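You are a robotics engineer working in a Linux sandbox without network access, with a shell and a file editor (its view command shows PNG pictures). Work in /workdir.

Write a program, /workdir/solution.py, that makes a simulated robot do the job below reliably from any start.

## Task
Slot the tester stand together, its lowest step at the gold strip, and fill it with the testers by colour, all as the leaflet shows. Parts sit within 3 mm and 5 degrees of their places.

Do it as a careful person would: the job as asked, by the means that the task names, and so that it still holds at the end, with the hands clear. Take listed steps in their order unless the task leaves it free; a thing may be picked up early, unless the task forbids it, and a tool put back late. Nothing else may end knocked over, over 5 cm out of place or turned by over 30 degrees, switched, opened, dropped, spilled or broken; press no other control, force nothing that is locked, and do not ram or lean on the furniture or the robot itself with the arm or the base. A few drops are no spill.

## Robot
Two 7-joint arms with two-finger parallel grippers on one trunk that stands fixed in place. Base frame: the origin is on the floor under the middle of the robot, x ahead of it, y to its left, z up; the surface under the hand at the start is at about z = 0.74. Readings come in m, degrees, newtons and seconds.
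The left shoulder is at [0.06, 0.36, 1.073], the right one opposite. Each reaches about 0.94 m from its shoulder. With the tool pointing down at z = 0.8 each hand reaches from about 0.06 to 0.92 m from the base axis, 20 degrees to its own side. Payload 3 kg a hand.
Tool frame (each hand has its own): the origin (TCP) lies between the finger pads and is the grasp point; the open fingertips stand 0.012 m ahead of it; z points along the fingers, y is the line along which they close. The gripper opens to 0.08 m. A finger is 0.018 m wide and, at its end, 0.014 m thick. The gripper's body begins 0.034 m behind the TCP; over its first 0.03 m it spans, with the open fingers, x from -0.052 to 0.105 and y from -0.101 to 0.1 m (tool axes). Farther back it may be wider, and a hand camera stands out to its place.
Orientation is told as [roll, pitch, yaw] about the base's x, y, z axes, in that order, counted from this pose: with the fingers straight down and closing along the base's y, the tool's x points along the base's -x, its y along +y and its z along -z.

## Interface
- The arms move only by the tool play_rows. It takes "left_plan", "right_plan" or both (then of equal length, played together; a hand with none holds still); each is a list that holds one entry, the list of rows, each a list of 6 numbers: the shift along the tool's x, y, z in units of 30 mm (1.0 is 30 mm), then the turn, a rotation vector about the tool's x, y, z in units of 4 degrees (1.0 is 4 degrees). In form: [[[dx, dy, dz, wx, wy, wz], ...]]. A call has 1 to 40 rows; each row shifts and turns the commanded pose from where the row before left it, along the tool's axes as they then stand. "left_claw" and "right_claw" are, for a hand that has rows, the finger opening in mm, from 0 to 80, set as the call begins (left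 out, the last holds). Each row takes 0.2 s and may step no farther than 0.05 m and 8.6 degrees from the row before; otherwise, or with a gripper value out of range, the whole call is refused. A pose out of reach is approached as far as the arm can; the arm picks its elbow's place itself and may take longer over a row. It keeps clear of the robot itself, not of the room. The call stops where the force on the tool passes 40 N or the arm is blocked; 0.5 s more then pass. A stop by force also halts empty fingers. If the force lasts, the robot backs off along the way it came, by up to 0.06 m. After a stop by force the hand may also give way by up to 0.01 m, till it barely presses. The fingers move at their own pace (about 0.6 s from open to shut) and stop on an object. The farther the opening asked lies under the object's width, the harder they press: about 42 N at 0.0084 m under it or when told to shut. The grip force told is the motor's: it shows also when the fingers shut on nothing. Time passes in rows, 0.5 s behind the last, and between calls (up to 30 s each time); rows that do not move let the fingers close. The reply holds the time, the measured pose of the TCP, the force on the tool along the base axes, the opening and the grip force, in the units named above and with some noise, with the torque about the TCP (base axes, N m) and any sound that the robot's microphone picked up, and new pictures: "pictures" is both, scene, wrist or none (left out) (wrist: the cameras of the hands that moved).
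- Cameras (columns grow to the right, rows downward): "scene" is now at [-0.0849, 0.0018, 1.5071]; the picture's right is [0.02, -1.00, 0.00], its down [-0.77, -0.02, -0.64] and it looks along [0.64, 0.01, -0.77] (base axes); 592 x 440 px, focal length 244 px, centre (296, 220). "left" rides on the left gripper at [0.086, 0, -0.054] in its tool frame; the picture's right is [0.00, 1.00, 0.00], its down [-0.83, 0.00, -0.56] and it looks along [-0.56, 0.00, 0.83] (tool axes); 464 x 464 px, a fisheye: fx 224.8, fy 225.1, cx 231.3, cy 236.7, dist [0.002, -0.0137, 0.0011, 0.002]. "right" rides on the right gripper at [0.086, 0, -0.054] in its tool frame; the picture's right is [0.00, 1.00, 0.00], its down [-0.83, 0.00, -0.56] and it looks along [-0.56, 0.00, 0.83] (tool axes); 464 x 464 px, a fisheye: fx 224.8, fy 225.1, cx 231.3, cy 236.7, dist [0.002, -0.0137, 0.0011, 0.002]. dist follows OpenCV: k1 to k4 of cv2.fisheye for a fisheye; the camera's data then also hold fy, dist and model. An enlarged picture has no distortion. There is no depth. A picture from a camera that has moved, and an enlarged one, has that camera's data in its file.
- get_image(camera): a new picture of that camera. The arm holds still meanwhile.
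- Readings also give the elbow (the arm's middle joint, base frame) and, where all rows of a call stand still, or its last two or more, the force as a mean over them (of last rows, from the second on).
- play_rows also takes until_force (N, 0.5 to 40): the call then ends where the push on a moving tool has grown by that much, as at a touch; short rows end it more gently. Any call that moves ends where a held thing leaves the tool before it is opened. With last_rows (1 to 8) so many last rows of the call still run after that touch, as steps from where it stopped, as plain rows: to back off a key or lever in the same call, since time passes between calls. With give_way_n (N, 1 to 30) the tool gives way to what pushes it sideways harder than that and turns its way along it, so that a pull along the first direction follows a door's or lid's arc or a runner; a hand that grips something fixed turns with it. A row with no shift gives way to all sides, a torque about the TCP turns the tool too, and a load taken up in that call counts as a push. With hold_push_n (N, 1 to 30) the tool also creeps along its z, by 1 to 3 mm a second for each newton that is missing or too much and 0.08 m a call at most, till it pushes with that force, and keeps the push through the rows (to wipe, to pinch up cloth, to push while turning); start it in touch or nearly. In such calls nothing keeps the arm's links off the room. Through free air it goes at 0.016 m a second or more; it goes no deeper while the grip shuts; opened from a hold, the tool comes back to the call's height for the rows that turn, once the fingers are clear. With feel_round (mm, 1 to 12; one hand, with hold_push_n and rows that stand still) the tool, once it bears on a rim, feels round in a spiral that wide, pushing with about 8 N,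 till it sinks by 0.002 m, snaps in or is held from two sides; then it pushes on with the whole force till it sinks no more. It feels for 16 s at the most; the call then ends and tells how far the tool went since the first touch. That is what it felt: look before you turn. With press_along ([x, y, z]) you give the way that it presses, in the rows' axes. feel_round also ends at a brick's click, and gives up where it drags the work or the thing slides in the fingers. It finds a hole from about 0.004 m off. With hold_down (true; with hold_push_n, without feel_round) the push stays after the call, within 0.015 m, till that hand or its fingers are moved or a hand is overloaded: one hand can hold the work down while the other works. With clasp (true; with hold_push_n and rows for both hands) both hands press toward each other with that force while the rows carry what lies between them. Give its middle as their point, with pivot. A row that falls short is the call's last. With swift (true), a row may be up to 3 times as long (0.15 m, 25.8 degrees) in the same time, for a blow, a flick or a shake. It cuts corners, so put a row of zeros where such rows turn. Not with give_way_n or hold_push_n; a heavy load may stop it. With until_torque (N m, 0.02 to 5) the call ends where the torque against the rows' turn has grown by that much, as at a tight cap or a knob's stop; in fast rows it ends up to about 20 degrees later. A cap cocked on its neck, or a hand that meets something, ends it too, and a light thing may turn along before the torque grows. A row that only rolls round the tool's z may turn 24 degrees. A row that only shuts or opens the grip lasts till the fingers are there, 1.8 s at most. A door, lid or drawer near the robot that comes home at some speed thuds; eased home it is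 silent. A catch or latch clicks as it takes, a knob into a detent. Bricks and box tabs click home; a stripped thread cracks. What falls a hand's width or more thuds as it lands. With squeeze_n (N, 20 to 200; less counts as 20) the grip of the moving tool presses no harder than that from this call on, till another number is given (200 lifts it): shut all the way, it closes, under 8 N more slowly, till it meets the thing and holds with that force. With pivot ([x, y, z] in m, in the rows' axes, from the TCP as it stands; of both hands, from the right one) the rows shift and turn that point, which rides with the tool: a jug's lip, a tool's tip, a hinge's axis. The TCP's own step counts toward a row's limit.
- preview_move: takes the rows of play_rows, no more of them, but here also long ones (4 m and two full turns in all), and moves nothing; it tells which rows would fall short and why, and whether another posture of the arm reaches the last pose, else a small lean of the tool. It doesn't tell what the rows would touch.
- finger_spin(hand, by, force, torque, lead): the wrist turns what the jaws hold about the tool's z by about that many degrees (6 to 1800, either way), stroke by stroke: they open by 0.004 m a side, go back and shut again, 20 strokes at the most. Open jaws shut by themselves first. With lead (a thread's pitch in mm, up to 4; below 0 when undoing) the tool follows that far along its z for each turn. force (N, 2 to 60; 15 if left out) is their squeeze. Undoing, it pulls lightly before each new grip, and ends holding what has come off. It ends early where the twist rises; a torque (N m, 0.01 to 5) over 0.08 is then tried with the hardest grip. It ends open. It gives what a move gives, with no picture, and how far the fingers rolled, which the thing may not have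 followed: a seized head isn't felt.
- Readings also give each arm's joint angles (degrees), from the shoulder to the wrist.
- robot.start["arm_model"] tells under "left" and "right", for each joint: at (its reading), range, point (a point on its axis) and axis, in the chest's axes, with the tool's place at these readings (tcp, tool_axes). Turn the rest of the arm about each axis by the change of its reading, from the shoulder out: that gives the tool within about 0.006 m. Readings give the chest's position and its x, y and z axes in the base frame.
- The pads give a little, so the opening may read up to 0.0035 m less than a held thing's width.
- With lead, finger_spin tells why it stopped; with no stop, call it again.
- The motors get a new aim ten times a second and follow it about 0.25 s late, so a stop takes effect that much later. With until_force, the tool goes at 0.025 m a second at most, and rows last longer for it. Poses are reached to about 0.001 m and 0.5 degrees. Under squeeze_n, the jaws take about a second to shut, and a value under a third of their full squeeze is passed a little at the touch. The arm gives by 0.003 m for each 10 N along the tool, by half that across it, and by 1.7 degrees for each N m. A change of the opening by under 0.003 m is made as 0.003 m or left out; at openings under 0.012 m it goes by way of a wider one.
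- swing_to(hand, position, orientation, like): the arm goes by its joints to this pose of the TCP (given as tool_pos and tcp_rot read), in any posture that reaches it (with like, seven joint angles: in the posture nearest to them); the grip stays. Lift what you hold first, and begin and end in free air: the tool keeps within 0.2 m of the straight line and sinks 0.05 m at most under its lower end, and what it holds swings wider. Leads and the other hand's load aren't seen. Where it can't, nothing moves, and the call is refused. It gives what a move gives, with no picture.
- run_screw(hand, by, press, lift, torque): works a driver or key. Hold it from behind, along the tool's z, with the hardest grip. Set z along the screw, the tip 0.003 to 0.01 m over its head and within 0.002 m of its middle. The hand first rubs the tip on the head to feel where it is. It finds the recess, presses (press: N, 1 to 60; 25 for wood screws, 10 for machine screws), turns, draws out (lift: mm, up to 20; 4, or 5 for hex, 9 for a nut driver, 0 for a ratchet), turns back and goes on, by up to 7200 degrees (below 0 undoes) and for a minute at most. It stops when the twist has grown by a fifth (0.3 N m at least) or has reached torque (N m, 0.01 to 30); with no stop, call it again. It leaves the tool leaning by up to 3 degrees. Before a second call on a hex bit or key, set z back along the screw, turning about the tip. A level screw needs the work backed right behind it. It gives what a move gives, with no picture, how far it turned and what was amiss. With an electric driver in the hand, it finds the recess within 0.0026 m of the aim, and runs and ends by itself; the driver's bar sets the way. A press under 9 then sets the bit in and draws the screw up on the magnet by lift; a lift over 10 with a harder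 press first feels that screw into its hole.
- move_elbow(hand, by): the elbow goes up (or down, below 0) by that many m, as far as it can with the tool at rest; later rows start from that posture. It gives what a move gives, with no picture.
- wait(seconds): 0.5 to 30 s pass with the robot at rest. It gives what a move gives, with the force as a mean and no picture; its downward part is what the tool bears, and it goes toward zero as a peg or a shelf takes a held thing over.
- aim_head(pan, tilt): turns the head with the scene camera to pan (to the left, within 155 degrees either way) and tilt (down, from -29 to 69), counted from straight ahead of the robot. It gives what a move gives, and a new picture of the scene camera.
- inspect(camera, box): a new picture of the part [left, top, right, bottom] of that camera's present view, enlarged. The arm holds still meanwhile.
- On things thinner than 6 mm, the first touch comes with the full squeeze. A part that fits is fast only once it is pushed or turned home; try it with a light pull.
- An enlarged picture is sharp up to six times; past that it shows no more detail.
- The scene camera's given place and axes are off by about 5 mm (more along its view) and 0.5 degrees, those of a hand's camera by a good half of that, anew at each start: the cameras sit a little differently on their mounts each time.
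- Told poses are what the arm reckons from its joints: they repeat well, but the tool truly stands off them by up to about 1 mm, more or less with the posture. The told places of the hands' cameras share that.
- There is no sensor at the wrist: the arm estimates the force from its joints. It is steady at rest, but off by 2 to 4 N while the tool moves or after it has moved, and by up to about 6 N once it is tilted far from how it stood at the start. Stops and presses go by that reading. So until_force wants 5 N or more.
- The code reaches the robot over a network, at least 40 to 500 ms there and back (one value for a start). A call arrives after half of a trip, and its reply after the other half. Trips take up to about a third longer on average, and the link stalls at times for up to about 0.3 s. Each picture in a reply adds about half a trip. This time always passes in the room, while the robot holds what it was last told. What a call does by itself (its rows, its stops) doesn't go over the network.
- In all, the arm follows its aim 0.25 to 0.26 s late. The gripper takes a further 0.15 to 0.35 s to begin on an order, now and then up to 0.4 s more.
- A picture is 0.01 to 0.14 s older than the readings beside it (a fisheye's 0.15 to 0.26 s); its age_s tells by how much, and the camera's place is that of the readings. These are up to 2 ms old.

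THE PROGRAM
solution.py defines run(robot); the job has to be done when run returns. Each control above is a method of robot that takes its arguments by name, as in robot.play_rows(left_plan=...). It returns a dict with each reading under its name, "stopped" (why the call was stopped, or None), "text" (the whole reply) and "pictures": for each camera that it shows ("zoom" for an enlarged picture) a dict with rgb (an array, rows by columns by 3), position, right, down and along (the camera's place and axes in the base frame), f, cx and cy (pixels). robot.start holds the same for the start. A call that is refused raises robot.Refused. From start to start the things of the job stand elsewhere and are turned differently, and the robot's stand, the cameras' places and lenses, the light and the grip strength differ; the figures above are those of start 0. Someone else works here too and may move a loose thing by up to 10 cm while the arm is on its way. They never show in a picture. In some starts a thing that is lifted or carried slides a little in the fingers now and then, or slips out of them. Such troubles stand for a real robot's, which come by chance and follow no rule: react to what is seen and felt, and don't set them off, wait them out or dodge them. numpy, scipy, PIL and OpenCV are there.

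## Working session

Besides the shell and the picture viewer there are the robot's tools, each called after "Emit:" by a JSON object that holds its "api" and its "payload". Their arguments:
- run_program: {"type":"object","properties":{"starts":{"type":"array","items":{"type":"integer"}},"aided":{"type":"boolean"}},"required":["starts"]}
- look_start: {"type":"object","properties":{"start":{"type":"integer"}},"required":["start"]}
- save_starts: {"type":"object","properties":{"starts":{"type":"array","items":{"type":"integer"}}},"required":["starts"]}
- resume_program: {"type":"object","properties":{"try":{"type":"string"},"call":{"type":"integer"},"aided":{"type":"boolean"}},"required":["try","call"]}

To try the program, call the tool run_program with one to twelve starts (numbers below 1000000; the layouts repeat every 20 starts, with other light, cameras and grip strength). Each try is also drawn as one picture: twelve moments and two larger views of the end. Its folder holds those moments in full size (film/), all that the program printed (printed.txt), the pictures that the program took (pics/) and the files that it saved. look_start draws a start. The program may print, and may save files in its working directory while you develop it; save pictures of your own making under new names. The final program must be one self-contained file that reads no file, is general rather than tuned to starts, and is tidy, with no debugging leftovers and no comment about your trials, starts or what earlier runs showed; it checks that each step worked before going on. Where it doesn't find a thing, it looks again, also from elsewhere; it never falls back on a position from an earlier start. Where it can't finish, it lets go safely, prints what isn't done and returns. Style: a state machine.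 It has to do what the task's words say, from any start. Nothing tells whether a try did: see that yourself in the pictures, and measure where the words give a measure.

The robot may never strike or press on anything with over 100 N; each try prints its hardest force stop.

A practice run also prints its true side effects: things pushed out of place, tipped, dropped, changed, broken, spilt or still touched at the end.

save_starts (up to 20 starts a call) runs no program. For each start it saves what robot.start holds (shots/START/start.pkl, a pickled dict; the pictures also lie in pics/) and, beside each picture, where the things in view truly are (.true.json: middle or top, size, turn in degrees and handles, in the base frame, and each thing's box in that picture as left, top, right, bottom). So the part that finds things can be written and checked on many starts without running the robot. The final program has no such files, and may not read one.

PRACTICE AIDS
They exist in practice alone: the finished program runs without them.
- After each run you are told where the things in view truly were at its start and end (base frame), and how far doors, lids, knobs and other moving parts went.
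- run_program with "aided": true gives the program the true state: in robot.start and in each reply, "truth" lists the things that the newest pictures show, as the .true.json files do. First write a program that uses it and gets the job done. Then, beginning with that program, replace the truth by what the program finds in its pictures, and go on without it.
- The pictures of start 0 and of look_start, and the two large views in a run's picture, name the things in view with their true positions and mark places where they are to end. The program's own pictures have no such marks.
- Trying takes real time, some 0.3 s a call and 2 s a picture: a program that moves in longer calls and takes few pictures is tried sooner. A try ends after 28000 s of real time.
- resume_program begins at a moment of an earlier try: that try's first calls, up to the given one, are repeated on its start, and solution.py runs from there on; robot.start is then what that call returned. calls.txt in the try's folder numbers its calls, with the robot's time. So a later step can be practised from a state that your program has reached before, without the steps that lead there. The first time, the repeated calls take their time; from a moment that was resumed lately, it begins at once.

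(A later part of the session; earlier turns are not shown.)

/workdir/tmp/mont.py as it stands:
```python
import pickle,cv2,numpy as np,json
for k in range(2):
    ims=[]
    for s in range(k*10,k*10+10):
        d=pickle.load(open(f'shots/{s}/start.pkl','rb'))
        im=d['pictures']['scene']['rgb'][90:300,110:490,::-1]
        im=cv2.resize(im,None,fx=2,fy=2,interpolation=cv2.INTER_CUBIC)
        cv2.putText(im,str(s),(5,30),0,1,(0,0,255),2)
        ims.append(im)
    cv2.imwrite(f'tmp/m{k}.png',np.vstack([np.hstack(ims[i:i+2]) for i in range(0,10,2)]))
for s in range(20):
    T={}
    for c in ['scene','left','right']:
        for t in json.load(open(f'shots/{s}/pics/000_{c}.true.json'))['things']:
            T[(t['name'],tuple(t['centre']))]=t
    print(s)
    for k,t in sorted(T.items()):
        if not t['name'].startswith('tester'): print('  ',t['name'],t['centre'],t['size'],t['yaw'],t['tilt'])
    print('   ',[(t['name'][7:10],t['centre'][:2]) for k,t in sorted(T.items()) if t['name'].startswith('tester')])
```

```bash
cd /workdir; ls runs/054_start17/pics | grep -E "^(51[0-9]|52[0-3]|547|548)" | head -20; ls runs/054_start17 | head; cat dev/mont.py; cat src/10_shapes.py | sed -n 1,240p
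```

```text
516_scene.json
516_scene.png
517_zoom.json
517_zoom.png
518_zoom.json
518_zoom.png
521_left.json
521_left.png
calls.txt
film
film.png
job_020.pkl
job_045.pkl
job_071.pkl
job_078.pkl
job_091.pkl
job_117.pkl
job_135.pkl
import sys,cv2,glob,numpy as np
# usage: mont.py out cols size files...
out,cols,size=sys.argv[1],int(sys.argv[2]),int(sys.argv[3])
ims=[]
for f in sys.argv[4:]:
    rot=f.endswith(':r'); f=f[:-2] if rot else f
    i=cv2.imread(f)
    if rot: i=np.ascontiguousarray(i[::-1,::-1])
    i=cv2.resize(i,(size,int(size*i.shape[0]/i.shape[1])),interpolation=cv2.INTER_AREA if size<i.shape[1] else cv2.INTER_CUBIC)
    cv2.putText(i,f.split('/')[-1][:-4],(3,14),0,0.45,(0,0,255),1)
    ims.append(i)
rows=[]
for k in range(0,len(ims),cols):
    r=ims[k:k+cols];h=max(i.shape[0] for i in r)
    r=[np.pad(i,((0,h-i.shape[0]),(0,0),(0,0))) for i in r]
    while len(r)<cols: r.append(r[0]*0)
    rows.append(np.hstack(r))
cv2.imwrite(out,np.vstack(rows))

# ---------------------------------------------------------------------------------------------------
# Shapes: edges for the cameras, solids for hiding and for keeping clear
# ---------------------------------------------------------------------------------------------------

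@dataclass
class Solid:
    """A box, its upright edges rounded by radius (a cylinder where it has no width of its own)."""
    pose: np.ndarray
    half: np.ndarray
    radius: float = 0.0

    def moved(self, pose):
        return Solid(pose @ self.pose, self.half, self.radius)

    @property
    def extent(self):
        return self.half + (self.radius, self.radius, 0)

    def distance(self, points):
        excess = np.abs((points - self.pose[:3, 3]) @ self.pose[:3, :3]) - self.half
        x, y, z = excess[..., 0], excess[..., 1], excess[..., 2]
        side = np.hypot(np.maximum(x, 0), np.maximum(y, 0)) + np.minimum(np.maximum(x, y), 0) - self.radius
        return np.hypot(np.maximum(side, 0), np.maximum(z, 0)) + np.minimum(np.maximum(side, z), 0)

    def hides(self, eye, points, grow=0.0):
        """Which of the points lie behind this solid as seen from eye."""
        start = (eye - self.pose[:3, 3]) @ self.pose[:3, :3]
        ray = (points - eye) @ self.pose[:3, :3]
        ray = np.where(np.abs(ray) < 1e-9, 1e-9, ray)
        near, far = (-self.extent - grow - start) / ray, (self.extent + grow - start) / ray
        enter, leave = np.minimum(near, far).max(-1), np.maximum(near, far).min(-1)
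        return (enter < leave) & (enter < 1) & (leave > 0)

    def skin(self, step):
        """Points all over the surface."""
        points = grid(*[np.linspace(-e, e, int(np.ceil(2 * e / step)) + 1) for e in self.extent])
        points = points[(np.abs(points) > self.extent - 1e-6).any(1)]
        if self.radius:
            points[:, :2] *= np.minimum(1, self.radius / np.maximum(np.hypot(*points[:, :2].T), 1e-6))[:, None]
        return apply(self.pose, points)


def box(x0, x1, y0, y1, z0, z1):
    low, high = np.array([x0, y0, z0], float), np.array([x1, y1, z1], float)
    return Solid(frame((low + high) / 2), np.abs(high - low) / 2)


def cylinder(radius, z0, z1):
    return Solid(shift(z=(z0 + z1) / 2), np.array([0, 0, abs(z1 - z0) / 2]), radius)


def moved(solids, pose):
    return [solid.moved(pose) for solid in solids]


def clearance(points, solids):
    """The least distance from each set of points (last axis but one) to the solids."""
    least = np.full(points.shape[:-2], 200.0)
    low, high = points.reshape(-1, 3).min(0), points.reshape(-1, 3).max(0)
    for solid in solids:
        reach = np.abs(solid.pose[:3, :3]) @ solid.extent + 100
        if (solid.pose[:3, 3] > low - reach).all() and (solid.pose[:3, 3] < high + reach).all():
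            least = np.minimum(least, solid.distance(points).min(-1))
    return least


class Shape:
    """A flat-faced part. Each edge sample is a point, a tangent and the normals of its two faces."""

    def __init__(self, solids=()):
        self.solids = list(solids)
        self.samples = np.zeros((0, 4, 3))

    def line(self, a, b, face, other_face, step=4.0, least=1):
        a, b = np.array(a, float), np.array(b, float)
        count = max(least, int(np.linalg.norm(b - a) / step))
        shares = (np.arange(count) + 1) / (count + 1) if least > 1 else (np.arange(count) + 0.5) / count
        rows = [(a + share * (b - a), unit(b - a), face, other_face) for share in shares]
        self.samples = np.concatenate([self.samples, np.array(rows, float)])

    def prism(self, outline, low, high, upright=False):
        """An anticlockwise outline in x, y drawn out along z, or (upright) one in x, z drawn out along y."""
        order = [0, 2, 1] if upright else [0, 1, 2]
        outline = np.array(outline, float)
        sides = np.roll(outline, -1, 0) - outline
        normals = np.c_[unit(sides[:, ::-1] * (1, -1)), np.zeros(len(sides))][:, order]
        axis = np.eye(3)[2][order]
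        for i, (corner, side) in enumerate(zip(outline, sides)):
            ends = [np.r_[corner, level][order] for level in (low, high)]
            self.line(*ends, normals[i - 1], normals[i], step=3.0, least=4)
            if np.hypot(*side) > 4:
                for end, face in zip(ends, (-axis, axis)):
                    self.line(end, end + np.r_[side, 0][order], normals[i], face)
        return self

    def rim(self, outline, z, up=1):
        """The outline of an opening or an inlay in a level face."""
        for a, b in zip(outline, np.roll(outline, -1, 0)):
            self.line((*a, z), (*b, z), (0, 0, up), (0, 0, up), step=3.0)
        return self

    def add(self, other, pose):
        samples = other.samples @ pose[:3, :3].T
        samples[:, 0] += pose[:3, 3]
        self.samples = np.concatenate([self.samples, samples])
        self.solids += moved(other.solids, pose)
        return self

    def edges(self, eye):
        """Points and tangents of the edges that show from eye."""
        points, tangents = self.samples[:, 0], self.samples[:, 1]
        facing = np.einsum("nk,nfk->nf", unit(eye - points), self.samples[:, 2:])
        grazing = (facing.min(1) > 0) & (facing.min(1) < 0.06)
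        seen = (facing.max(1) > 0.01) & ~grazing
        for solid in self.solids:
            seen &= ~solid.hides(eye, points + 0.3 * self.samples[:, 2:].sum(1), grow=-0.1)
        return points[seen], tangents[seen]

    @cached_property
    def skin(self):
        return np.concatenate([solid.skin(10) for solid in self.solids])

    def overlaps(self, pose, solids):
        """Whether a good share of the part, at that pose, would lie inside the solids."""
        core = 0.9 * self.skin + 0.1 * self.skin.mean(0)
        return np.mean(clearance(apply(pose, core)[:, None], solids) < 0) > 0.15


class Turned(Shape):
    """A round part, by its outline of (radius, z) from the foot up; its colour changes at the heights in bands."""

    def __init__(self, outline, bands, solids):
        super().__init__(solids)
        self.outline, self.bands = np.array(outline, float), bands
        self.radius, self.height = self.outline.max(0)

    def edges(self, eye):
        corners, sides = self.outline[:-1], np.diff(self.outline, axis=0)
        bearing, span = np.arctan2(eye[1], eye[0]), np.hypot(*eye[:2])
        slant = sides[:, 1] * corners[:, 0] + sides[:, 0] * (eye[2] - corners[:, 1])
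        limbs = np.arccos(np.clip(slant / np.maximum(sides[:, 1] * span, 1e-6), -1, 1))  # how far round each side shows
        samples = [(0, 0, 0, 0, 0, 0)]  # radius, z and angle, and the tangent outward, upward and round
        for index, (corner, side, limb) in enumerate(zip(corners, sides, limbs)):
            count = int(np.hypot(*side) / 2.5 + 0.3) * (0.2 < limb < np.pi - 0.2)
            samples += [(*(corner + side * (k + 0.5) / count), way * limb, *unit(side), 0)
                        for k in range(count) for way in (-1, 1)]
            first, last = sorted((limbs[index - 1], limb))
            first = 0.0 if corner[1] in self.bands else first
            count = int((last - first) * corner[0] / 1.5 + 0.5)
            samples += [(*corner, way * (first + (last - first) * (k + 0.5) / count), 0, 0, 1)
                        for k in range(count) for way in (-1, 1)]
        radius, z, angle, outward, upward, around = np.array(samples[1:]).T
        cos, sin = np.cos(bearing + angle), np.sin(bearing + angle)
        points = np.c_[radius * cos, radius * sin, z]
        tangents = np.c_[outward * cos - around * sin, outward * sin + around * cos, upward]
        rays = points[:, None] + unit(eye - points)[:, None] * np.arange(1, 90, 1.5)[:, None]
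        inside = np.interp(rays[..., 2], self.outline[:, 1], self.outline[:, 0]) - np.hypot(rays[..., 0], rays[..., 1])
        seen = inside.max(1) < 0.2
        return points[seen], tangents[seen]


CHAMFER = 1.5
CHEEK_X = 108.3  # how far each cheek stands from the stand's middle
STEPS = ((-73, 20), (-15, 52), (43, 84))  # middle and height of the cheek's steps


def tab(middle, width, foot, height):
    """The outline of a chamfered tab, from right to left."""
    right, left, top, ease = middle + width / 2, middle - width / 2, foot + height, CHAMFER
    return [(right, foot), (right, top - ease), (right - ease, top),
            (left + ease, top), (left, top - ease), (left, foot)]


def notch(middle, width, mouth, depth):
    """The outline of a notch with a chamfered mouth, from right to left; it opens upward if depth > 0."""
    right, left, ease = middle + width / 2, middle - width / 2, np.sign(depth) * CHAMFER
    return [(right + CHAMFER, mouth), (right, mouth - ease), (right, mouth - depth),
            (left, mouth - depth), (left, mouth - ease), (left - CHAMFER, mouth)]


def make_cheek():
    """x runs from the low front to the post at the back; z = 0 is the shoulder above the tenon."""
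    outline = [(-102, 0), (-80, 0), (-80, -12.5), (-78.5, -14), (78.5, -14), (80, -12.5), (80, 0), (102, 0), (102, 135)]
    outline += notch(87, 7, 135, 22) + [(72, 135)]
    solids = [box(-80, 80, -4.5, 4.5, -14, 0), box(72, 102, -4.5, 4.5, 0, 135)]
    for middle, height in STEPS[::-1]:
        outline += [(middle + 29, height)] + (notch(5, 7, height, 20) if height == 52 else [])
        outline += tab(middle, 20, height, 12) + [(middle - 29, height)]
        solids += [box(middle - 29, middle + 29, -4.5, 4.5, 0, height),
                   box(middle - 10, middle + 10, -4.5, 4.5, height, height + 11)]
    return Shape(solids).prism(outline, -4.5, 4.5, upright=True)


def make_board(height, notch_depth):
    """The brace or the sign, standing on its notched edge."""
    outline = [(-125, 0)] + notch(-CHEEK_X, 10, 0, -notch_depth)[::-1] + notch(CHEEK_X, 10, 0, -notch_depth)[::-1]
    outline += [(125, 0), (125, height), (-125, height)]
    return Shape([box(-125, 125, -3, 3, 0, height)]).prism(outline, -3, 3, upright=True)


def make_shelf(pockets, radius):
    shape = Shape([box(-125, 125, -27, 27, 0, 12)]).prism(rectangle(-125, 125, -27, 27), 0, 12)
    for x in (-CHEEK_X, CHEEK_X):
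        hole = rectangle(x - 5, x + 5, -10.5, 10.5)
        shape.rim(hole, 12).rim(hole, 0, up=-1)
    for x in pockets:
        shape.rim(circle(radius, 32, (x, 0)), 12)
    return shape


def make_plinth():
    """z = 0 is the top; the gold strip runs along the front, at -y."""
    shape = Shape([box(-135, 135, -112, 112, -26, 0)]).prism(rectangle(-135, 135, -112, 112), -26, 0)
    for x in (-CHEEK_X, CHEEK_X):
        shape.rim(rectangle(x - 5, x + 5, -75.5, 85.5), 0)
    shape.rim(rectangle(-90, 90, -110, -100), 0)
    x, y, z = shape.samples[:, 0].T
    shape.samples = shape.samples[(y > -111) | (abs(x) > 94) | (z < -1)]  # the strip outshines the edge beside it
    return shape


BOTTLE_POCKETS, POT_POCKETS = (-75, -25, 25, 75), (-64.1, 0, 64.1)
PLINTH, CHEEK, BRACE, SIGN = make_plinth(), make_cheek(), make_board(40, 20), make_board(110, 14)
BOTTLE_SHELF, POT_SHELF = make_shelf(BOTTLE_POCKETS, 14.85), make_shelf(POT_POCKETS, 21)
BOTTLE = [(0, 0), (13.1, 0), (13.8, 0.7), (13.8, 51.5), (9.5, 57), (9.5, 58)]
SPRAY = Turned(BOTTLE + [(9.5, 69.2), (9.6, 87), (8.6, 88), (0, 88)], (58, 69.2),
               [cylinder(14, 0, 55), cylinder(9.5, 55, 88)])
DROPPER = Turned(BOTTLE + [(9.5, 70), (5.1, 70), (5.1, 77), (5.8, 84), (5.2, 88.3), (2.5, 89.2), (0, 89.2)], (58, 70),
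                 [cylinder(14, 0, 55), cylinder(9.5, 55, 70), cylinder(6, 70, 89)])
POT = Turned([(0, 0), (18.7, 0), (20.2, 1.5), (20.2, 40), (19.2, 41), (0, 41)], (), [cylinder(20, 0, 41)])
RACK = Shape([box(-135, 135, -95, 95, -20, 0)]).prism(rectangle(-135, 135, -95, 95), -20, 0)
RACK_SLOTS = ((CHEEK, shift(y=75)), (CHEEK, shift(y=25)), (BRACE, shift(0, -25, -14)), (SIGN, shift(0, -75, -14)))

LEAFLET_FACE = turn(y=30)
LEAFLET = Shape([box(0, 195, -212, 212, 0, 4), box(35, 195, -212, 212, 0, 45)])
LEAFLET.add(Shape([box(0, 4, -212, 212, 0, 304)]).prism(rectangle(0, 4, -212, 212), 0, 304), LEAFLET_FACE)
```

```bash
cd /workdir; cat src/25_finding.py; cat src/20_vision.py
```

```text
# ---------------------------------------------------------------------------------------------------
# Finding things, by colour first
# ---------------------------------------------------------------------------------------------------

CELL = 4.0


@dataclass
class Looks:
    """How a thing shows on the table: patches of (materials, weight, points) that count for or against it."""
    shape: Shape
    rest: np.ndarray  # the shape's pose over its spot on the table
    yaws: range
    patches: list
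    least_quality: float = 0.0  # of the edges' fit

    def __post_init__(self):
        self.patches = [(names.split(), weight, np.array(points, float)) for names, weight, points in self.patches]

    def matches(self, view, area, count):
        """The spots within the area, a convex outline, where the patches suit a picture best."""
        rim = int(max(np.hypot(*points[:, :2].T).max() for _, _, points in self.patches) / CELL) + 2
        xs, ys = (np.arange(low - rim * CELL, high + rim * CELL, CELL) for low, high in zip(area.min(0), area.max(0)))
        rows, columns = len(xs) - 2 * rim, len(ys) - 2 * rim
        scores = np.zeros((len(self.yaws), rows, columns), np.float32)
        for materials, weight, points in self.patches:
            for z in np.unique(points[:, 2]):
                pixels = view.pixels(grid(xs, ys, [TABLE_Z + z])).reshape(len(xs), len(ys), 2)
                layer = sample(view.share(materials), pixels) * np.float32(weight / len(points))
                for score, yaw in zip(scores, self.yaws):
                    for i, j in (apply(turn(z=yaw), points[points[:, 2] == z])[:, :2] / CELL).round().astype(int) + rim:
                        score += layer[i:i + rows, j:j + columns]
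        outline = ((area - area.min(0))[:, ::-1] / CELL).astype(np.int32)
        inside = cv2.fillConvexPoly(np.zeros_like(scores[0]), outline, 1)
        best, best_yaw = scores.max(0) * inside, scores.argmax(0)
        for _ in range(count):
            i, j = np.unravel_index(best.argmax(), best.shape)
            if best[i, j] > 0.2:
                yield shift(xs[i + rim], ys[j + rim], TABLE_Z) @ turn(z=self.yaws[best_yaw[i, j]])
            cv2.circle(best, (int(j), int(i)), int(30 / CELL), -1, -1)

    def score(self, views, spot, blockers):
        """How well the patches suit all the pictures, leaving out what is hidden."""
        total = 0.0
        for materials, weight, points in self.patches:
            points = apply(spot, points)
            shares = [sample(view.share(materials), view.pixels(points)[None])[0] for view in views]
            shares = np.concatenate([share[view.shows(points, blockers)] for share, view in zip(shares, views)])
            total += weight * shares.sum() / max(len(shares), 0.5 * len(points))
        return total

    def find(self, views, blockers, area):
        """All likely places, the best first, as (merit, pose); none of them overlaps a blocker."""
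        count = 10 if isinstance(self.shape, Turned) else 3
        spots, found = [spot for view in views for spot in self.matches(view, area, count)], []
        scored = sorted(((self.score(views, spot, blockers), spot) for spot in spots), key=lambda item: -item[0])
        for score, spot in scored:
            known = any(distance(spot @ self.rest, pose) < 20 for _, pose in found)
            if score > 0.25 and not known and not self.shape.overlaps(spot @ self.rest, blockers):
                prior = (5, 5, 0, 0, 0, 2.5 * (len(self.yaws) > 1))
                fit = fit_pose(self.shape, views, spot @ self.rest, prior, blockers, pivot=inverse(self.rest))
                if fit.quality > self.least_quality:
                    found.append((score * fit.quality * min(1, 0.4 + fit.shown), fit.pose))
        return sorted(found, key=lambda item: -item[0])


def border(x, y, z):
    points = slab(-x, x, -y, y, z)
    return points[(np.abs(points[:, :2]) > (x - 1, y - 1)).any(1)]


def rings(radius, heights, count=6):
    return [(*point, z) for z in heights for point in circle(radius, count)]


def shelf_looks(shape, level=0):
    """A shelf that lies so high over the table."""
    rails = np.r_[slab(-120, 120, -22, -22, 12, 16), slab(-120, 120, 22, 22, 12, 16), slab(-100, 100, 0, 0, 12)]
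    patches = [("wood yellow", 1, rails + (0, 0, level)), ("wood yellow", -0.7, border(134, 36, 12 + level))]
    return Looks(shape, shift(z=level), range(-90, 90, 4), patches)


def tester_looks(shape, materials):
    if shape is POT:
        inside, around = rings(13, (20, 40)) + rings(5, (40,)), rings(34, (20, 40), 10)
    else:
        inside, around = rings(7, (8, 48)) + rings(2, (76, 83)), rings(27, (8, 48, 83), 8)
    return Looks(shape, np.eye(4), range(1), [(materials, 1.2, inside), (materials, -1, around)], 0.44)


def lying_looks(shape, materials):
    """A tester on its side, its top toward +x. A label may hide the colour of its lower half."""
    radius, half = shape.radius, shape.height / 2
    if shape is POT:
        top, body = grid([10, 14, 18], [-10, 0, 10], [radius]), grid([-16, -8], [-10, 0, 10], [radius])
    else:
        top, body = grid([31, 35, 39], [-2, 2], [radius]), grid([-39, 3], [-7, 0, 7], [radius])
    around = np.r_[grid([-half, 0, half], [-radius - 14, radius + 14], [radius]),
                   grid([-half - 14, half + 14], [0], [radius])]
    patches = [(materials, 0.6, top), (materials + " white" * (shape is POT), 0.6, body), (materials, -1, around)]
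    return Looks(shape, shift(-half, 0, radius) @ turn(y=90), range(0, 360, 8), patches, 0.48)


def board_looks(shape, materials):
    """A board that has fallen on the table, the rack or the plinth: on its lower edge, or flat on either face."""
    rim = shape.samples[np.abs(shape.samples[:, 3, 1]) > 0.9][::7]
    outline, outward = rim[:, 0] * (1, 0, 1), rim[:, 2]
    top = outline[outward[:, 2] > 0.9]
    upright = [(1.2, top), (-0.35, top + (0, 10, 0)), (-0.35, top - (0, 10, 0))]
    flat = [(1, outline - 6 * outward), (-0.8, outline + 8 * outward)]
    for level in (0, 20, 26):
        for roll, patches, step in ((0, upright, 2), (90, flat, 4), (-90, flat, 4)):
            rest = shift(z=level - apply(turn(x=roll), shape.skin)[:, 2].min()) @ turn(x=roll)
            yield Looks(shape, rest, range(0, 360, step),
                        [(materials, weight, apply(rest, points).round(1)) for weight, points in patches])


def loaded_rack():
    shape = Shape().add(RACK, np.eye(4))
    for part, slot in RACK_SLOTS:
        shape.add(part, slot)
    return shape


PLINTH_LOOKS = Looks(PLINTH, shift(z=26), range(-180, 180, 5), [
    ("walnut brown", 0.7, slab(-125, 125, -85, 102, 26, 30)), ("walnut brown", -0.6, border(150, 127, 26)),
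    ("yellow wood orange", 0.4, slab(-80, 80, -105, -105, 26))])
RACK_LOOKS = Looks(loaded_rack(), shift(z=20), range(-180, 180, 5), [
    ("sign black", 0.6, grid(range(-115, 116, 23), [-75], [35, 60, 108])),
    ("rack wood walnut", 0.5, slab(-125, 125, -50, 85, 20, 30)), ("table shade", -0.5, border(127, 87, 20)),
    ("sign black", -0.6, grid([-140, 140], [-75], [35, 60, 108]))])
LEAFLET_LOOKS = Looks(LEAFLET, np.eye(4), range(-30, 31, 5), [
    ("white grey", 0.6, apply(LEAFLET_FACE, np.r_[grid([0], range(-200, 201, 25), [8]),
                                                  grid([0], [-205, 205], [30, 60, 90])])),
    ("white grey", -0.6, slab(-14, -14, -200, 200, 0)), ("table shade", 0.2, grid([-10, 10, 30], [-235, 235], [0])),
    ("table shade", -1, apply(LEAFLET_FACE, grid([0], range(-200, 201, 40), [30, 90]))),
    ("walnut brown wood rack sign", 0.5, apply(LEAFLET_FACE, grid([0], range(-180, -39, 20), [45, 60, 75])))])


def fit_toppled(shape, views, slot, blockers):
    """The best fits of a board that has come down on the rack by its slot, and has fallen over to either side."""
    foot = shift(z=shape.skin[:, 2].min())
    starts = [raised(slot @ foot, 16) @ turn(x=roll) @ inverse(foot) for roll in range(-90, 91, 9)]
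    rough = [fit_pose(shape, views, start, (8, 8, 6, 4, 2, 2), blockers, foot, jumps=3) for start in starts]
    return [fit_pose(shape, views, fit.pose, (3, 3, 3, 2, 2, 2), blockers)
            for fit in sorted(rough, key=lambda fit: -fit.quality)[:4]]


def shelf_kind(views, pose):
    """The shelf whose pockets suit the pictures best."""
    def quality(pockets, radius):
        rims = Shape()
        for x in pockets:
            rims.rim(circle(radius, 32, (x, 0)), 12)
        return fit_pose(rims, views, pose, (1, 1, 0, 0, 0, 0), jumps=0).quality

    return POT_SHELF if quality(POT_POCKETS, 21) > quality(BOTTLE_POCKETS, 14.85) else BOTTLE_SHELF


def table_outline(view):
    """The convex outline of the table's top; seen at two levels, so that its side faces are left out."""
    xs, ys = np.arange(100, 1100, CELL), np.arange(-850, 850, CELL)
    levels = [grid(xs, ys, [z]).reshape(len(xs), len(ys), 3) for z in (TABLE_Z, TABLE_Z - 30)]
    outlines = []
    for points in levels:
        blue = sample(view.share(["table", "shade"]), view.pixels(points)) > 0.6
        wide = cv2.morphologyEx(blue.astype(np.uint8), cv2.MORPH_OPEN, np.ones((9, 9), np.uint8))
        outlines.append(cv2.convexHull(points[wide > 0][:, :2].astype(np.float32)))
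    return overlap(*outlines)


def overlap(outline, other):
    """The outline of what two convex outlines have in common."""
    corners = cv2.intersectConvexConvex(np.float32(outline), np.float32(other))[1]
    return np.float32(outline) if corners is None else corners[:, 0]

# ---------------------------------------------------------------------------------------------------
# Pictures
# ---------------------------------------------------------------------------------------------------

TABLE_RGB = np.array([116, 140, 165], np.float32) / 255
# Hue, saturation and brightness of each material, once a picture is balanced on the table's blue.
COLOURS = {
    "table": (210, 0.30, 0.60), "shade": (212, 0.30, 0.38), "wood": (39, 0.40, 0.68), "walnut": (23, 0.37, 0.32),
    "rack": (31, 0.48, 0.42), "sign": (110, 0.18, 0.20), "white": (60, 0.04, 0.80), "grey": (60, 0.04, 0.50),
    "yellow": (45, 0.69, 0.72), "green": (112, 0.32, 0.58), "pink": (340, 0.29, 0.72), "purple": (264, 0.44, 0.52),
    "teal": (178, 0.55, 0.52), "black": (220, 0.06, 0.21), "brown": (17, 0.52, 0.33), "red": (2, 0.63, 0.50),
    "orange": (28, 0.70, 0.72), "blue": (228, 0.55, 0.48),
}


def sample(image, pixels):
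    """The image's values at an array of pixels with three axes; 0 outside."""
    pixels = np.clip(pixels, -1e4, 1e4).astype(np.float32)
    return cv2.remap(image, pixels[..., 0], pixels[..., 1], cv2.INTER_LINEAR)


class View:
    """A picture, with the pose of its camera and the solids of the hand that carries it."""

    def __init__(self, picture, correction=np.eye(4), hand=()):
        self.rgb = np.asarray(picture["rgb"], np.float32) / 255
        axes = np.array([picture["right"], picture["down"], picture["along"]], float).T
        self.told = frame(np.array(picture["position"]) * 1000, Rotation.from_matrix(axes).as_matrix())
        self.pose = self.told @ correction
        self.focal = np.array([picture["f"], picture.get("fy", picture["f"])], float)
        self.centre = np.array([picture["cx"], picture["cy"]], float)
        self.distortion = picture["dist"] if picture.get("model") == "fisheye" else None
        self.size = np.array(self.rgb.shape[1::-1])
        self.hand = list(hand)

    @property
    def eye(self):
        return self.pose[:3, 3]

    def project(self, points):
        """Pixels of points that are given in the camera's axes."""
        if self.distortion is None:
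            return self.centre + self.focal * points[..., :2] / np.maximum(points[..., 2:], 1e-3)
        radius = np.maximum(np.hypot(points[..., 0], points[..., 1]), 1e-9)
        angle = np.minimum(np.arctan2(radius, points[..., 2]), 1.5)
        bent = angle * (1 + sum(k * angle ** (2 * i + 2) for i, k in enumerate(self.distortion)))
        return self.centre + self.focal * points[..., :2] * (bent / radius)[..., None]

    def pixels(self, points):
        return self.project(apply(inverse(self.pose), points))

    def contains(self, pixels, margin=3):
        inside = ((pixels > margin) & (pixels < self.size - 1 - margin)).all(-1)
        if self.distortion is not None:
            inside &= np.linalg.norm(pixels - self.centre, axis=-1) < self.size[0] / 2 + 14 - margin
        return inside

    def shows(self, points, blockers):
        """Which of the points are in sight."""
        seen = sample(self.free, self.pixels(points)[None])[0] > 0.99
        for solid in blockers:
            seen &= ~solid.hides(self.eye, points + unit(self.eye - points), grow=-0.2)
        return seen

    def share(self, materials):
        return sum(self.materials[name] for name in materials) * self.free

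    @cached_property
    def free(self):
        """1 where the picture shows the room, 0 where it shows the hand or nothing."""
        mask = self.contains(grid(*map(np.arange, self.size)), 0).reshape(self.size).T.astype(np.uint8).copy()
        for solid in self.hand:
            points = solid.skin(8)
            for piece in np.array_split(points[np.argsort(self.pixels(points)[:, 0])], 1 + len(points) // 150):
                cv2.fillConvexPoly(mask, cv2.convexHull(self.pixels(piece).round().astype(np.int32)), 0)
        return cv2.erode(mask, np.ones((7, 7), np.uint8)).astype(np.float32)

    @cached_property
    def gradient(self):
        """The change of each colour along x and y, as a share of the brightness round about."""
        smooth, level = (cv2.GaussianBlur(self.rgb, (0, 0), blur) for blur in (0.8, 6))
        return [cv2.Sobel(smooth, cv2.CV_32F, dx, 1 - dx, scale=1 / 8) / (level + 0.12) for dx in (1, 0)]

    @cached_property
    def balanced(self):
        """The picture scaled so that the table has its own blue."""
        pixels = self.pixels(grid(np.arange(300, 800, 8), np.arange(-550, 550, 8), [TABLE_Z]))[None]
        seen = sample(self.rgb, pixels)[sample(self.free, pixels) > 0.99]
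        blueness = (seen[:, 2] - seen[:, 0]) / (seen.sum(1) + 0.1)
        if len(seen) < 30:
            return self.rgb
        table = seen[blueness > np.percentile(blueness, 90) - 0.045]
        return cv2.GaussianBlur(self.rgb, (0, 0), 0.6) * TABLE_RGB / np.median(table, 0)

    @cached_property
    def materials(self):
        """For each material, how likely each pixel shows it."""
        hue, saturation, brightness = cv2.split(cv2.cvtColor(self.balanced.astype(np.float32), cv2.COLOR_RGB2HSV))
        hue, brightness = np.radians(hue), np.log(brightness + 0.04)
        likely = {}
        for name, (h, s, v) in COLOURS.items():
            off_hue = 2 * saturation * s * (1 - np.cos(hue - np.float32(np.radians(h)))) / 0.055 ** 2
            off_saturation = ((saturation - s) / (0.05 + 0.1 * s)) ** 2
            off_brightness = ((brightness - np.float32(np.log(v + 0.04))) / 0.24) ** 2
            likely[name] = (1 + (off_hue + off_saturation + off_brightness) / 8) ** -5
        total = sum(likely.values()) + 0.002
        return {name: (value / total).astype(np.float32) for name, value in likely.items()}


# ---------------------------------------------------------------------------------------------------
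# Measuring things, by their edges
# ---------------------------------------------------------------------------------------------------

@dataclass
class Fit:
    pose: np.ndarray
    quality: float  # the share of the expected edges that the pictures show
    count: int      # how many edge samples were expected
    shown: float = 1.0  # their share of those that would show if nothing hid them

    def beats(self, other):
        """Whether this fit is clearly the better one."""
        return self.quality > other.quality + 0.1 and self.quality * self.count > 1.15 * other.quality * other.count


def edge_profiles(view, pixels, normals, reach):
    """The strength (0 to 1) of edges found across each expected edge, and their exact offsets."""
    offsets = np.arange(-reach - 1, reach + 2)
    line = pixels[:, None] + offsets[:, None] * normals[:, None]
    tangents = normals[:, ::-1] * (1, -1)
    gx, gy = (sum(sample(part, line + along * tangents[:, None]) for along in (-1.5, 0, 1.5)) / 3
              for part in view.gradient)
    across, along = (np.linalg.norm(gx * way[:, :1, None] + gy * way[:, 1:, None], axis=-1)
                     for way in (normals, tangents))
    before, here, after = across[:, :-2], across[:, 1:-1], across[:, 2:]
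    clean = np.maximum(here - 1.5 * along[:, 1:-1], 0) ** 2
    strength = clean / (clean + 0.025 ** 2) * (here > before) * (here >= after) * view.contains(line[:, 1:-1])
    return strength, offsets[1:-1] + 0.5 * (after - before) / np.maximum(2 * here - before - after, 1e-9)


def gather_edges(shape, views, placing, guess, spread, blockers):
    """For the shape's edges in sight: how they move with each unknown, and the edges found near them."""
    found = []
    for view in views:
        to_camera = placing(guess, view)
        points, tangents = shape.edges(inverse(to_camera)[:3, 3])
        pixels = view.project(apply(to_camera, points))
        ways = view.project(apply(to_camera, points + 0.1 * tangents)) - pixels
        lengths = np.linalg.norm(ways, axis=1) * np.linalg.norm(apply(to_camera, points), axis=1)
        seen = view.contains(pixels) & (lengths > 0.02 * view.focal[0])  # an edge seen end-on tells nothing
        in_room = apply(view.pose @ to_camera, points)
        for solid in list(blockers) + view.hand:
            seen &= ~solid.hides(view.eye, in_room + 1.0 * unit(view.eye - in_room), grow=-0.2)
        if seen.any():
            points, pixels, normals = points[seen], pixels[seen], unit(ways[seen, ::-1] * (1, -1))
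            nudged = [view.project(apply(placing(guess + 0.01 * step, view), points)) for step in np.eye(len(guess))]
            slopes = [((there - pixels) * normals).sum(1) * 100 for there in nudged]
            found.append((view, pixels, normals, np.array(slopes).T))
    if not found:
        return None
    slopes = np.concatenate([item[3] for item in found])
    reach = int(np.clip(2.2 * np.percentile(np.linalg.norm(slopes * spread, axis=1), 85), 5, 60))
    profiles = [edge_profiles(view, pixels, normals, reach) for view, pixels, normals, _ in found]
    return slopes, np.concatenate([p[0] for p in profiles]), np.concatenate([p[1] for p in profiles])


def best_jump(slopes, strength, spread, guess, prior):
    """The change of the unknowns that lays most expected edges on found ones, by narrowing random trials."""
    random = np.random.default_rng(0)
    chosen = random.permutation(len(slopes))[:450]
    slopes, strength, reach = slopes[chosen], strength[chosen].astype(np.float32), strength.shape[1] // 2
    width = max(1.0, 0.2 * np.median(np.linalg.norm(slopes * spread, axis=1)))
    seeds, scatter = np.zeros((1, len(spread))), spread
    for _ in range(5):
        trials = seeds[random.integers(len(seeds), size=2500)] + random.normal(size=(2500, len(spread))) * scatter
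        trials = np.concatenate([seeds, trials])
        padded = np.pad(strength, ((0, 0), (int(3 * width) + 2,) * 2))
        near = np.max([np.roll(padded, k, 1) * np.exp(-0.5 * (k / width) ** 2)
                       for k in range(-int(2.5 * width), int(2.5 * width) + 1)], 0)
        columns = np.clip((trials @ slopes.T + reach + int(3 * width) + 2.5).astype(int), 0, near.shape[1] - 1)
        scores = near[np.arange(len(slopes)), columns].mean(1) - 0.002 * (((guess + trials) / prior) ** 2).sum(1)
        seeds = trials[np.argsort(-scores)[:25]]
        scatter, width = scatter * 0.45, max(0.9, width * 0.7)
    return seeds[0]


def fit_edges(shape, views, placing, prior, blockers=(), jumps=2):
    """Fit unknowns, expected near 0 within prior, where placing(unknowns, view) puts the shape in a camera."""
    prior = np.maximum(np.array(prior, float), 1e-4)
    guess = np.zeros(len(prior))
    for share in [1, 0.4, 0.4][:jumps] + [0, 0]:
        edges = gather_edges(shape, views, placing, guess, prior * share, blockers)
        if edges is None or len(edges[0]) < 12:
            return guess, 0.0, 0
        slopes, strength, offsets = edges
        change = best_jump(slopes, strength, prior * share, guess, prior) if share else np.zeros(len(prior))
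        for width in (1.5, 1.0, 0.8, 0.7, 0.7):
            misses = offsets - (slopes @ change)[:, None]
            match = strength * np.exp(-0.5 * (misses / width) ** 2)
            weights, misses = match.max(1), misses[np.arange(len(match)), match.argmax(1)]
            weighted = slopes.T * weights * min(1, 400 / len(weights))  # samples along an edge err alike
            change += np.linalg.solve(weighted @ slopes + np.diag(prior ** -2.0),
                                      weighted @ misses - (guess + change) / prior ** 2)
        guess, matched = guess + change, (np.abs(misses) < 1.0) & (weights > 0.15)
    telling = slopes[:, :2] ** 2 + 1e-9  # a shape that is off along one way still matches the edges that run that way
    return guess, float(min(matched.mean(), 0.2 + (matched @ telling / telling.sum(0)).min())), len(matched)


def fit_pose(shape, views, pose, prior, blockers=(), pivot=np.eye(4), jumps=2):
    """Measure a thing expected at pose; prior tells how far it may be off along and about the pivot's axes."""
    def placed(change):
        return pose @ pivot @ nudge(change) @ inverse(pivot)

    change, quality, count = fit_edges(shape, views, lambda change, view: inverse(view.pose) @ placed(change),
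                                       prior, blockers, jumps)
    unhidden = max(len(shape.edges(apply(inverse(placed(change)), view.eye))[0]) for view in views)
    return Fit(placed(change), quality, count, count / max(unhidden, 1))


def fit_camera(shots, plinth, camera_prior, play, blockers):
    """Correct a camera by its shots of the plinth, each a list of views from one place; the plinth may be off by play.

    Sets the views right, and gives the camera's correction and the plinth's fit.
    """
    def placing(change, view):
        return inverse(view.told @ nudge(change[:6])) @ plinth @ nudge(change[6:])

    def misses(change):
        return np.r_[np.ravel([apply(placing(change, shot[0]), corners) - there for shot, there in zip(shots, seen)]),
                     change / prior]

    prior = np.array([*camera_prior, play, play, 0.5, 1e-3, 1e-3, play / 4])
    corners, views = slab(-135, 135, -112, 112, 0, 200), sum(shots, [])
    fits = [fit_pose(PLINTH, shot, plinth, (10, 10, 5, 0.4, 0.4, 1.5), blockers, jumps=3) for shot in shots]
    seen = [apply(inverse(shot[0].pose) @ fit.pose, corners) for shot, fit in zip(shots, fits)]
    rough = least_squares(misses, np.zeros(12), x_scale=prior).x
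    fine, quality, count = fit_edges(PLINTH, views, lambda change, view: placing(rough + change, view),
                                     prior, blockers, jumps=0)
    change = rough + fine
    for view in views:
        view.pose = view.told @ nudge(change[:6])
    return nudge(change[:6]), Fit(plinth @ nudge(change[6:] * (1, 1, 0, 0, 0, 1)), quality, count)
```

```bash
cd /workdir; ls runs/054_start17/ov_5[0-6]* | tr '\n' ' '; python3 dev/mont.py tmp/m.png 3 464 runs/054_start17/ov_511.jpg runs/054_start17/ov_518.jpg runs/054_start17/ov_521.jpg runs/054_start17/ov_547.jpg runs/054_start17/ov_550.jpg runs/054_start17/ov_562.jpg
```

```text
runs/054_start17/ov_511.jpg runs/054_start17/ov_518.jpg runs/054_start17/ov_521.jpg runs/054_start17/ov_529.jpg runs/054_start17/ov_532.jpg runs/054_start17/ov_540.jpg runs/054_start17/ov_543.jpg runs/054_start17/ov_547.jpg runs/054_start17/ov_548.jpg runs/054_start17/ov_550.jpg runs/054_start17/ov_556.jpg runs/054_start17/ov_558.jpg runs/054_start17/ov_562.jpg runs/054_start17/ov_564.jpg runs/054_start17/ov_568.jpg 
```

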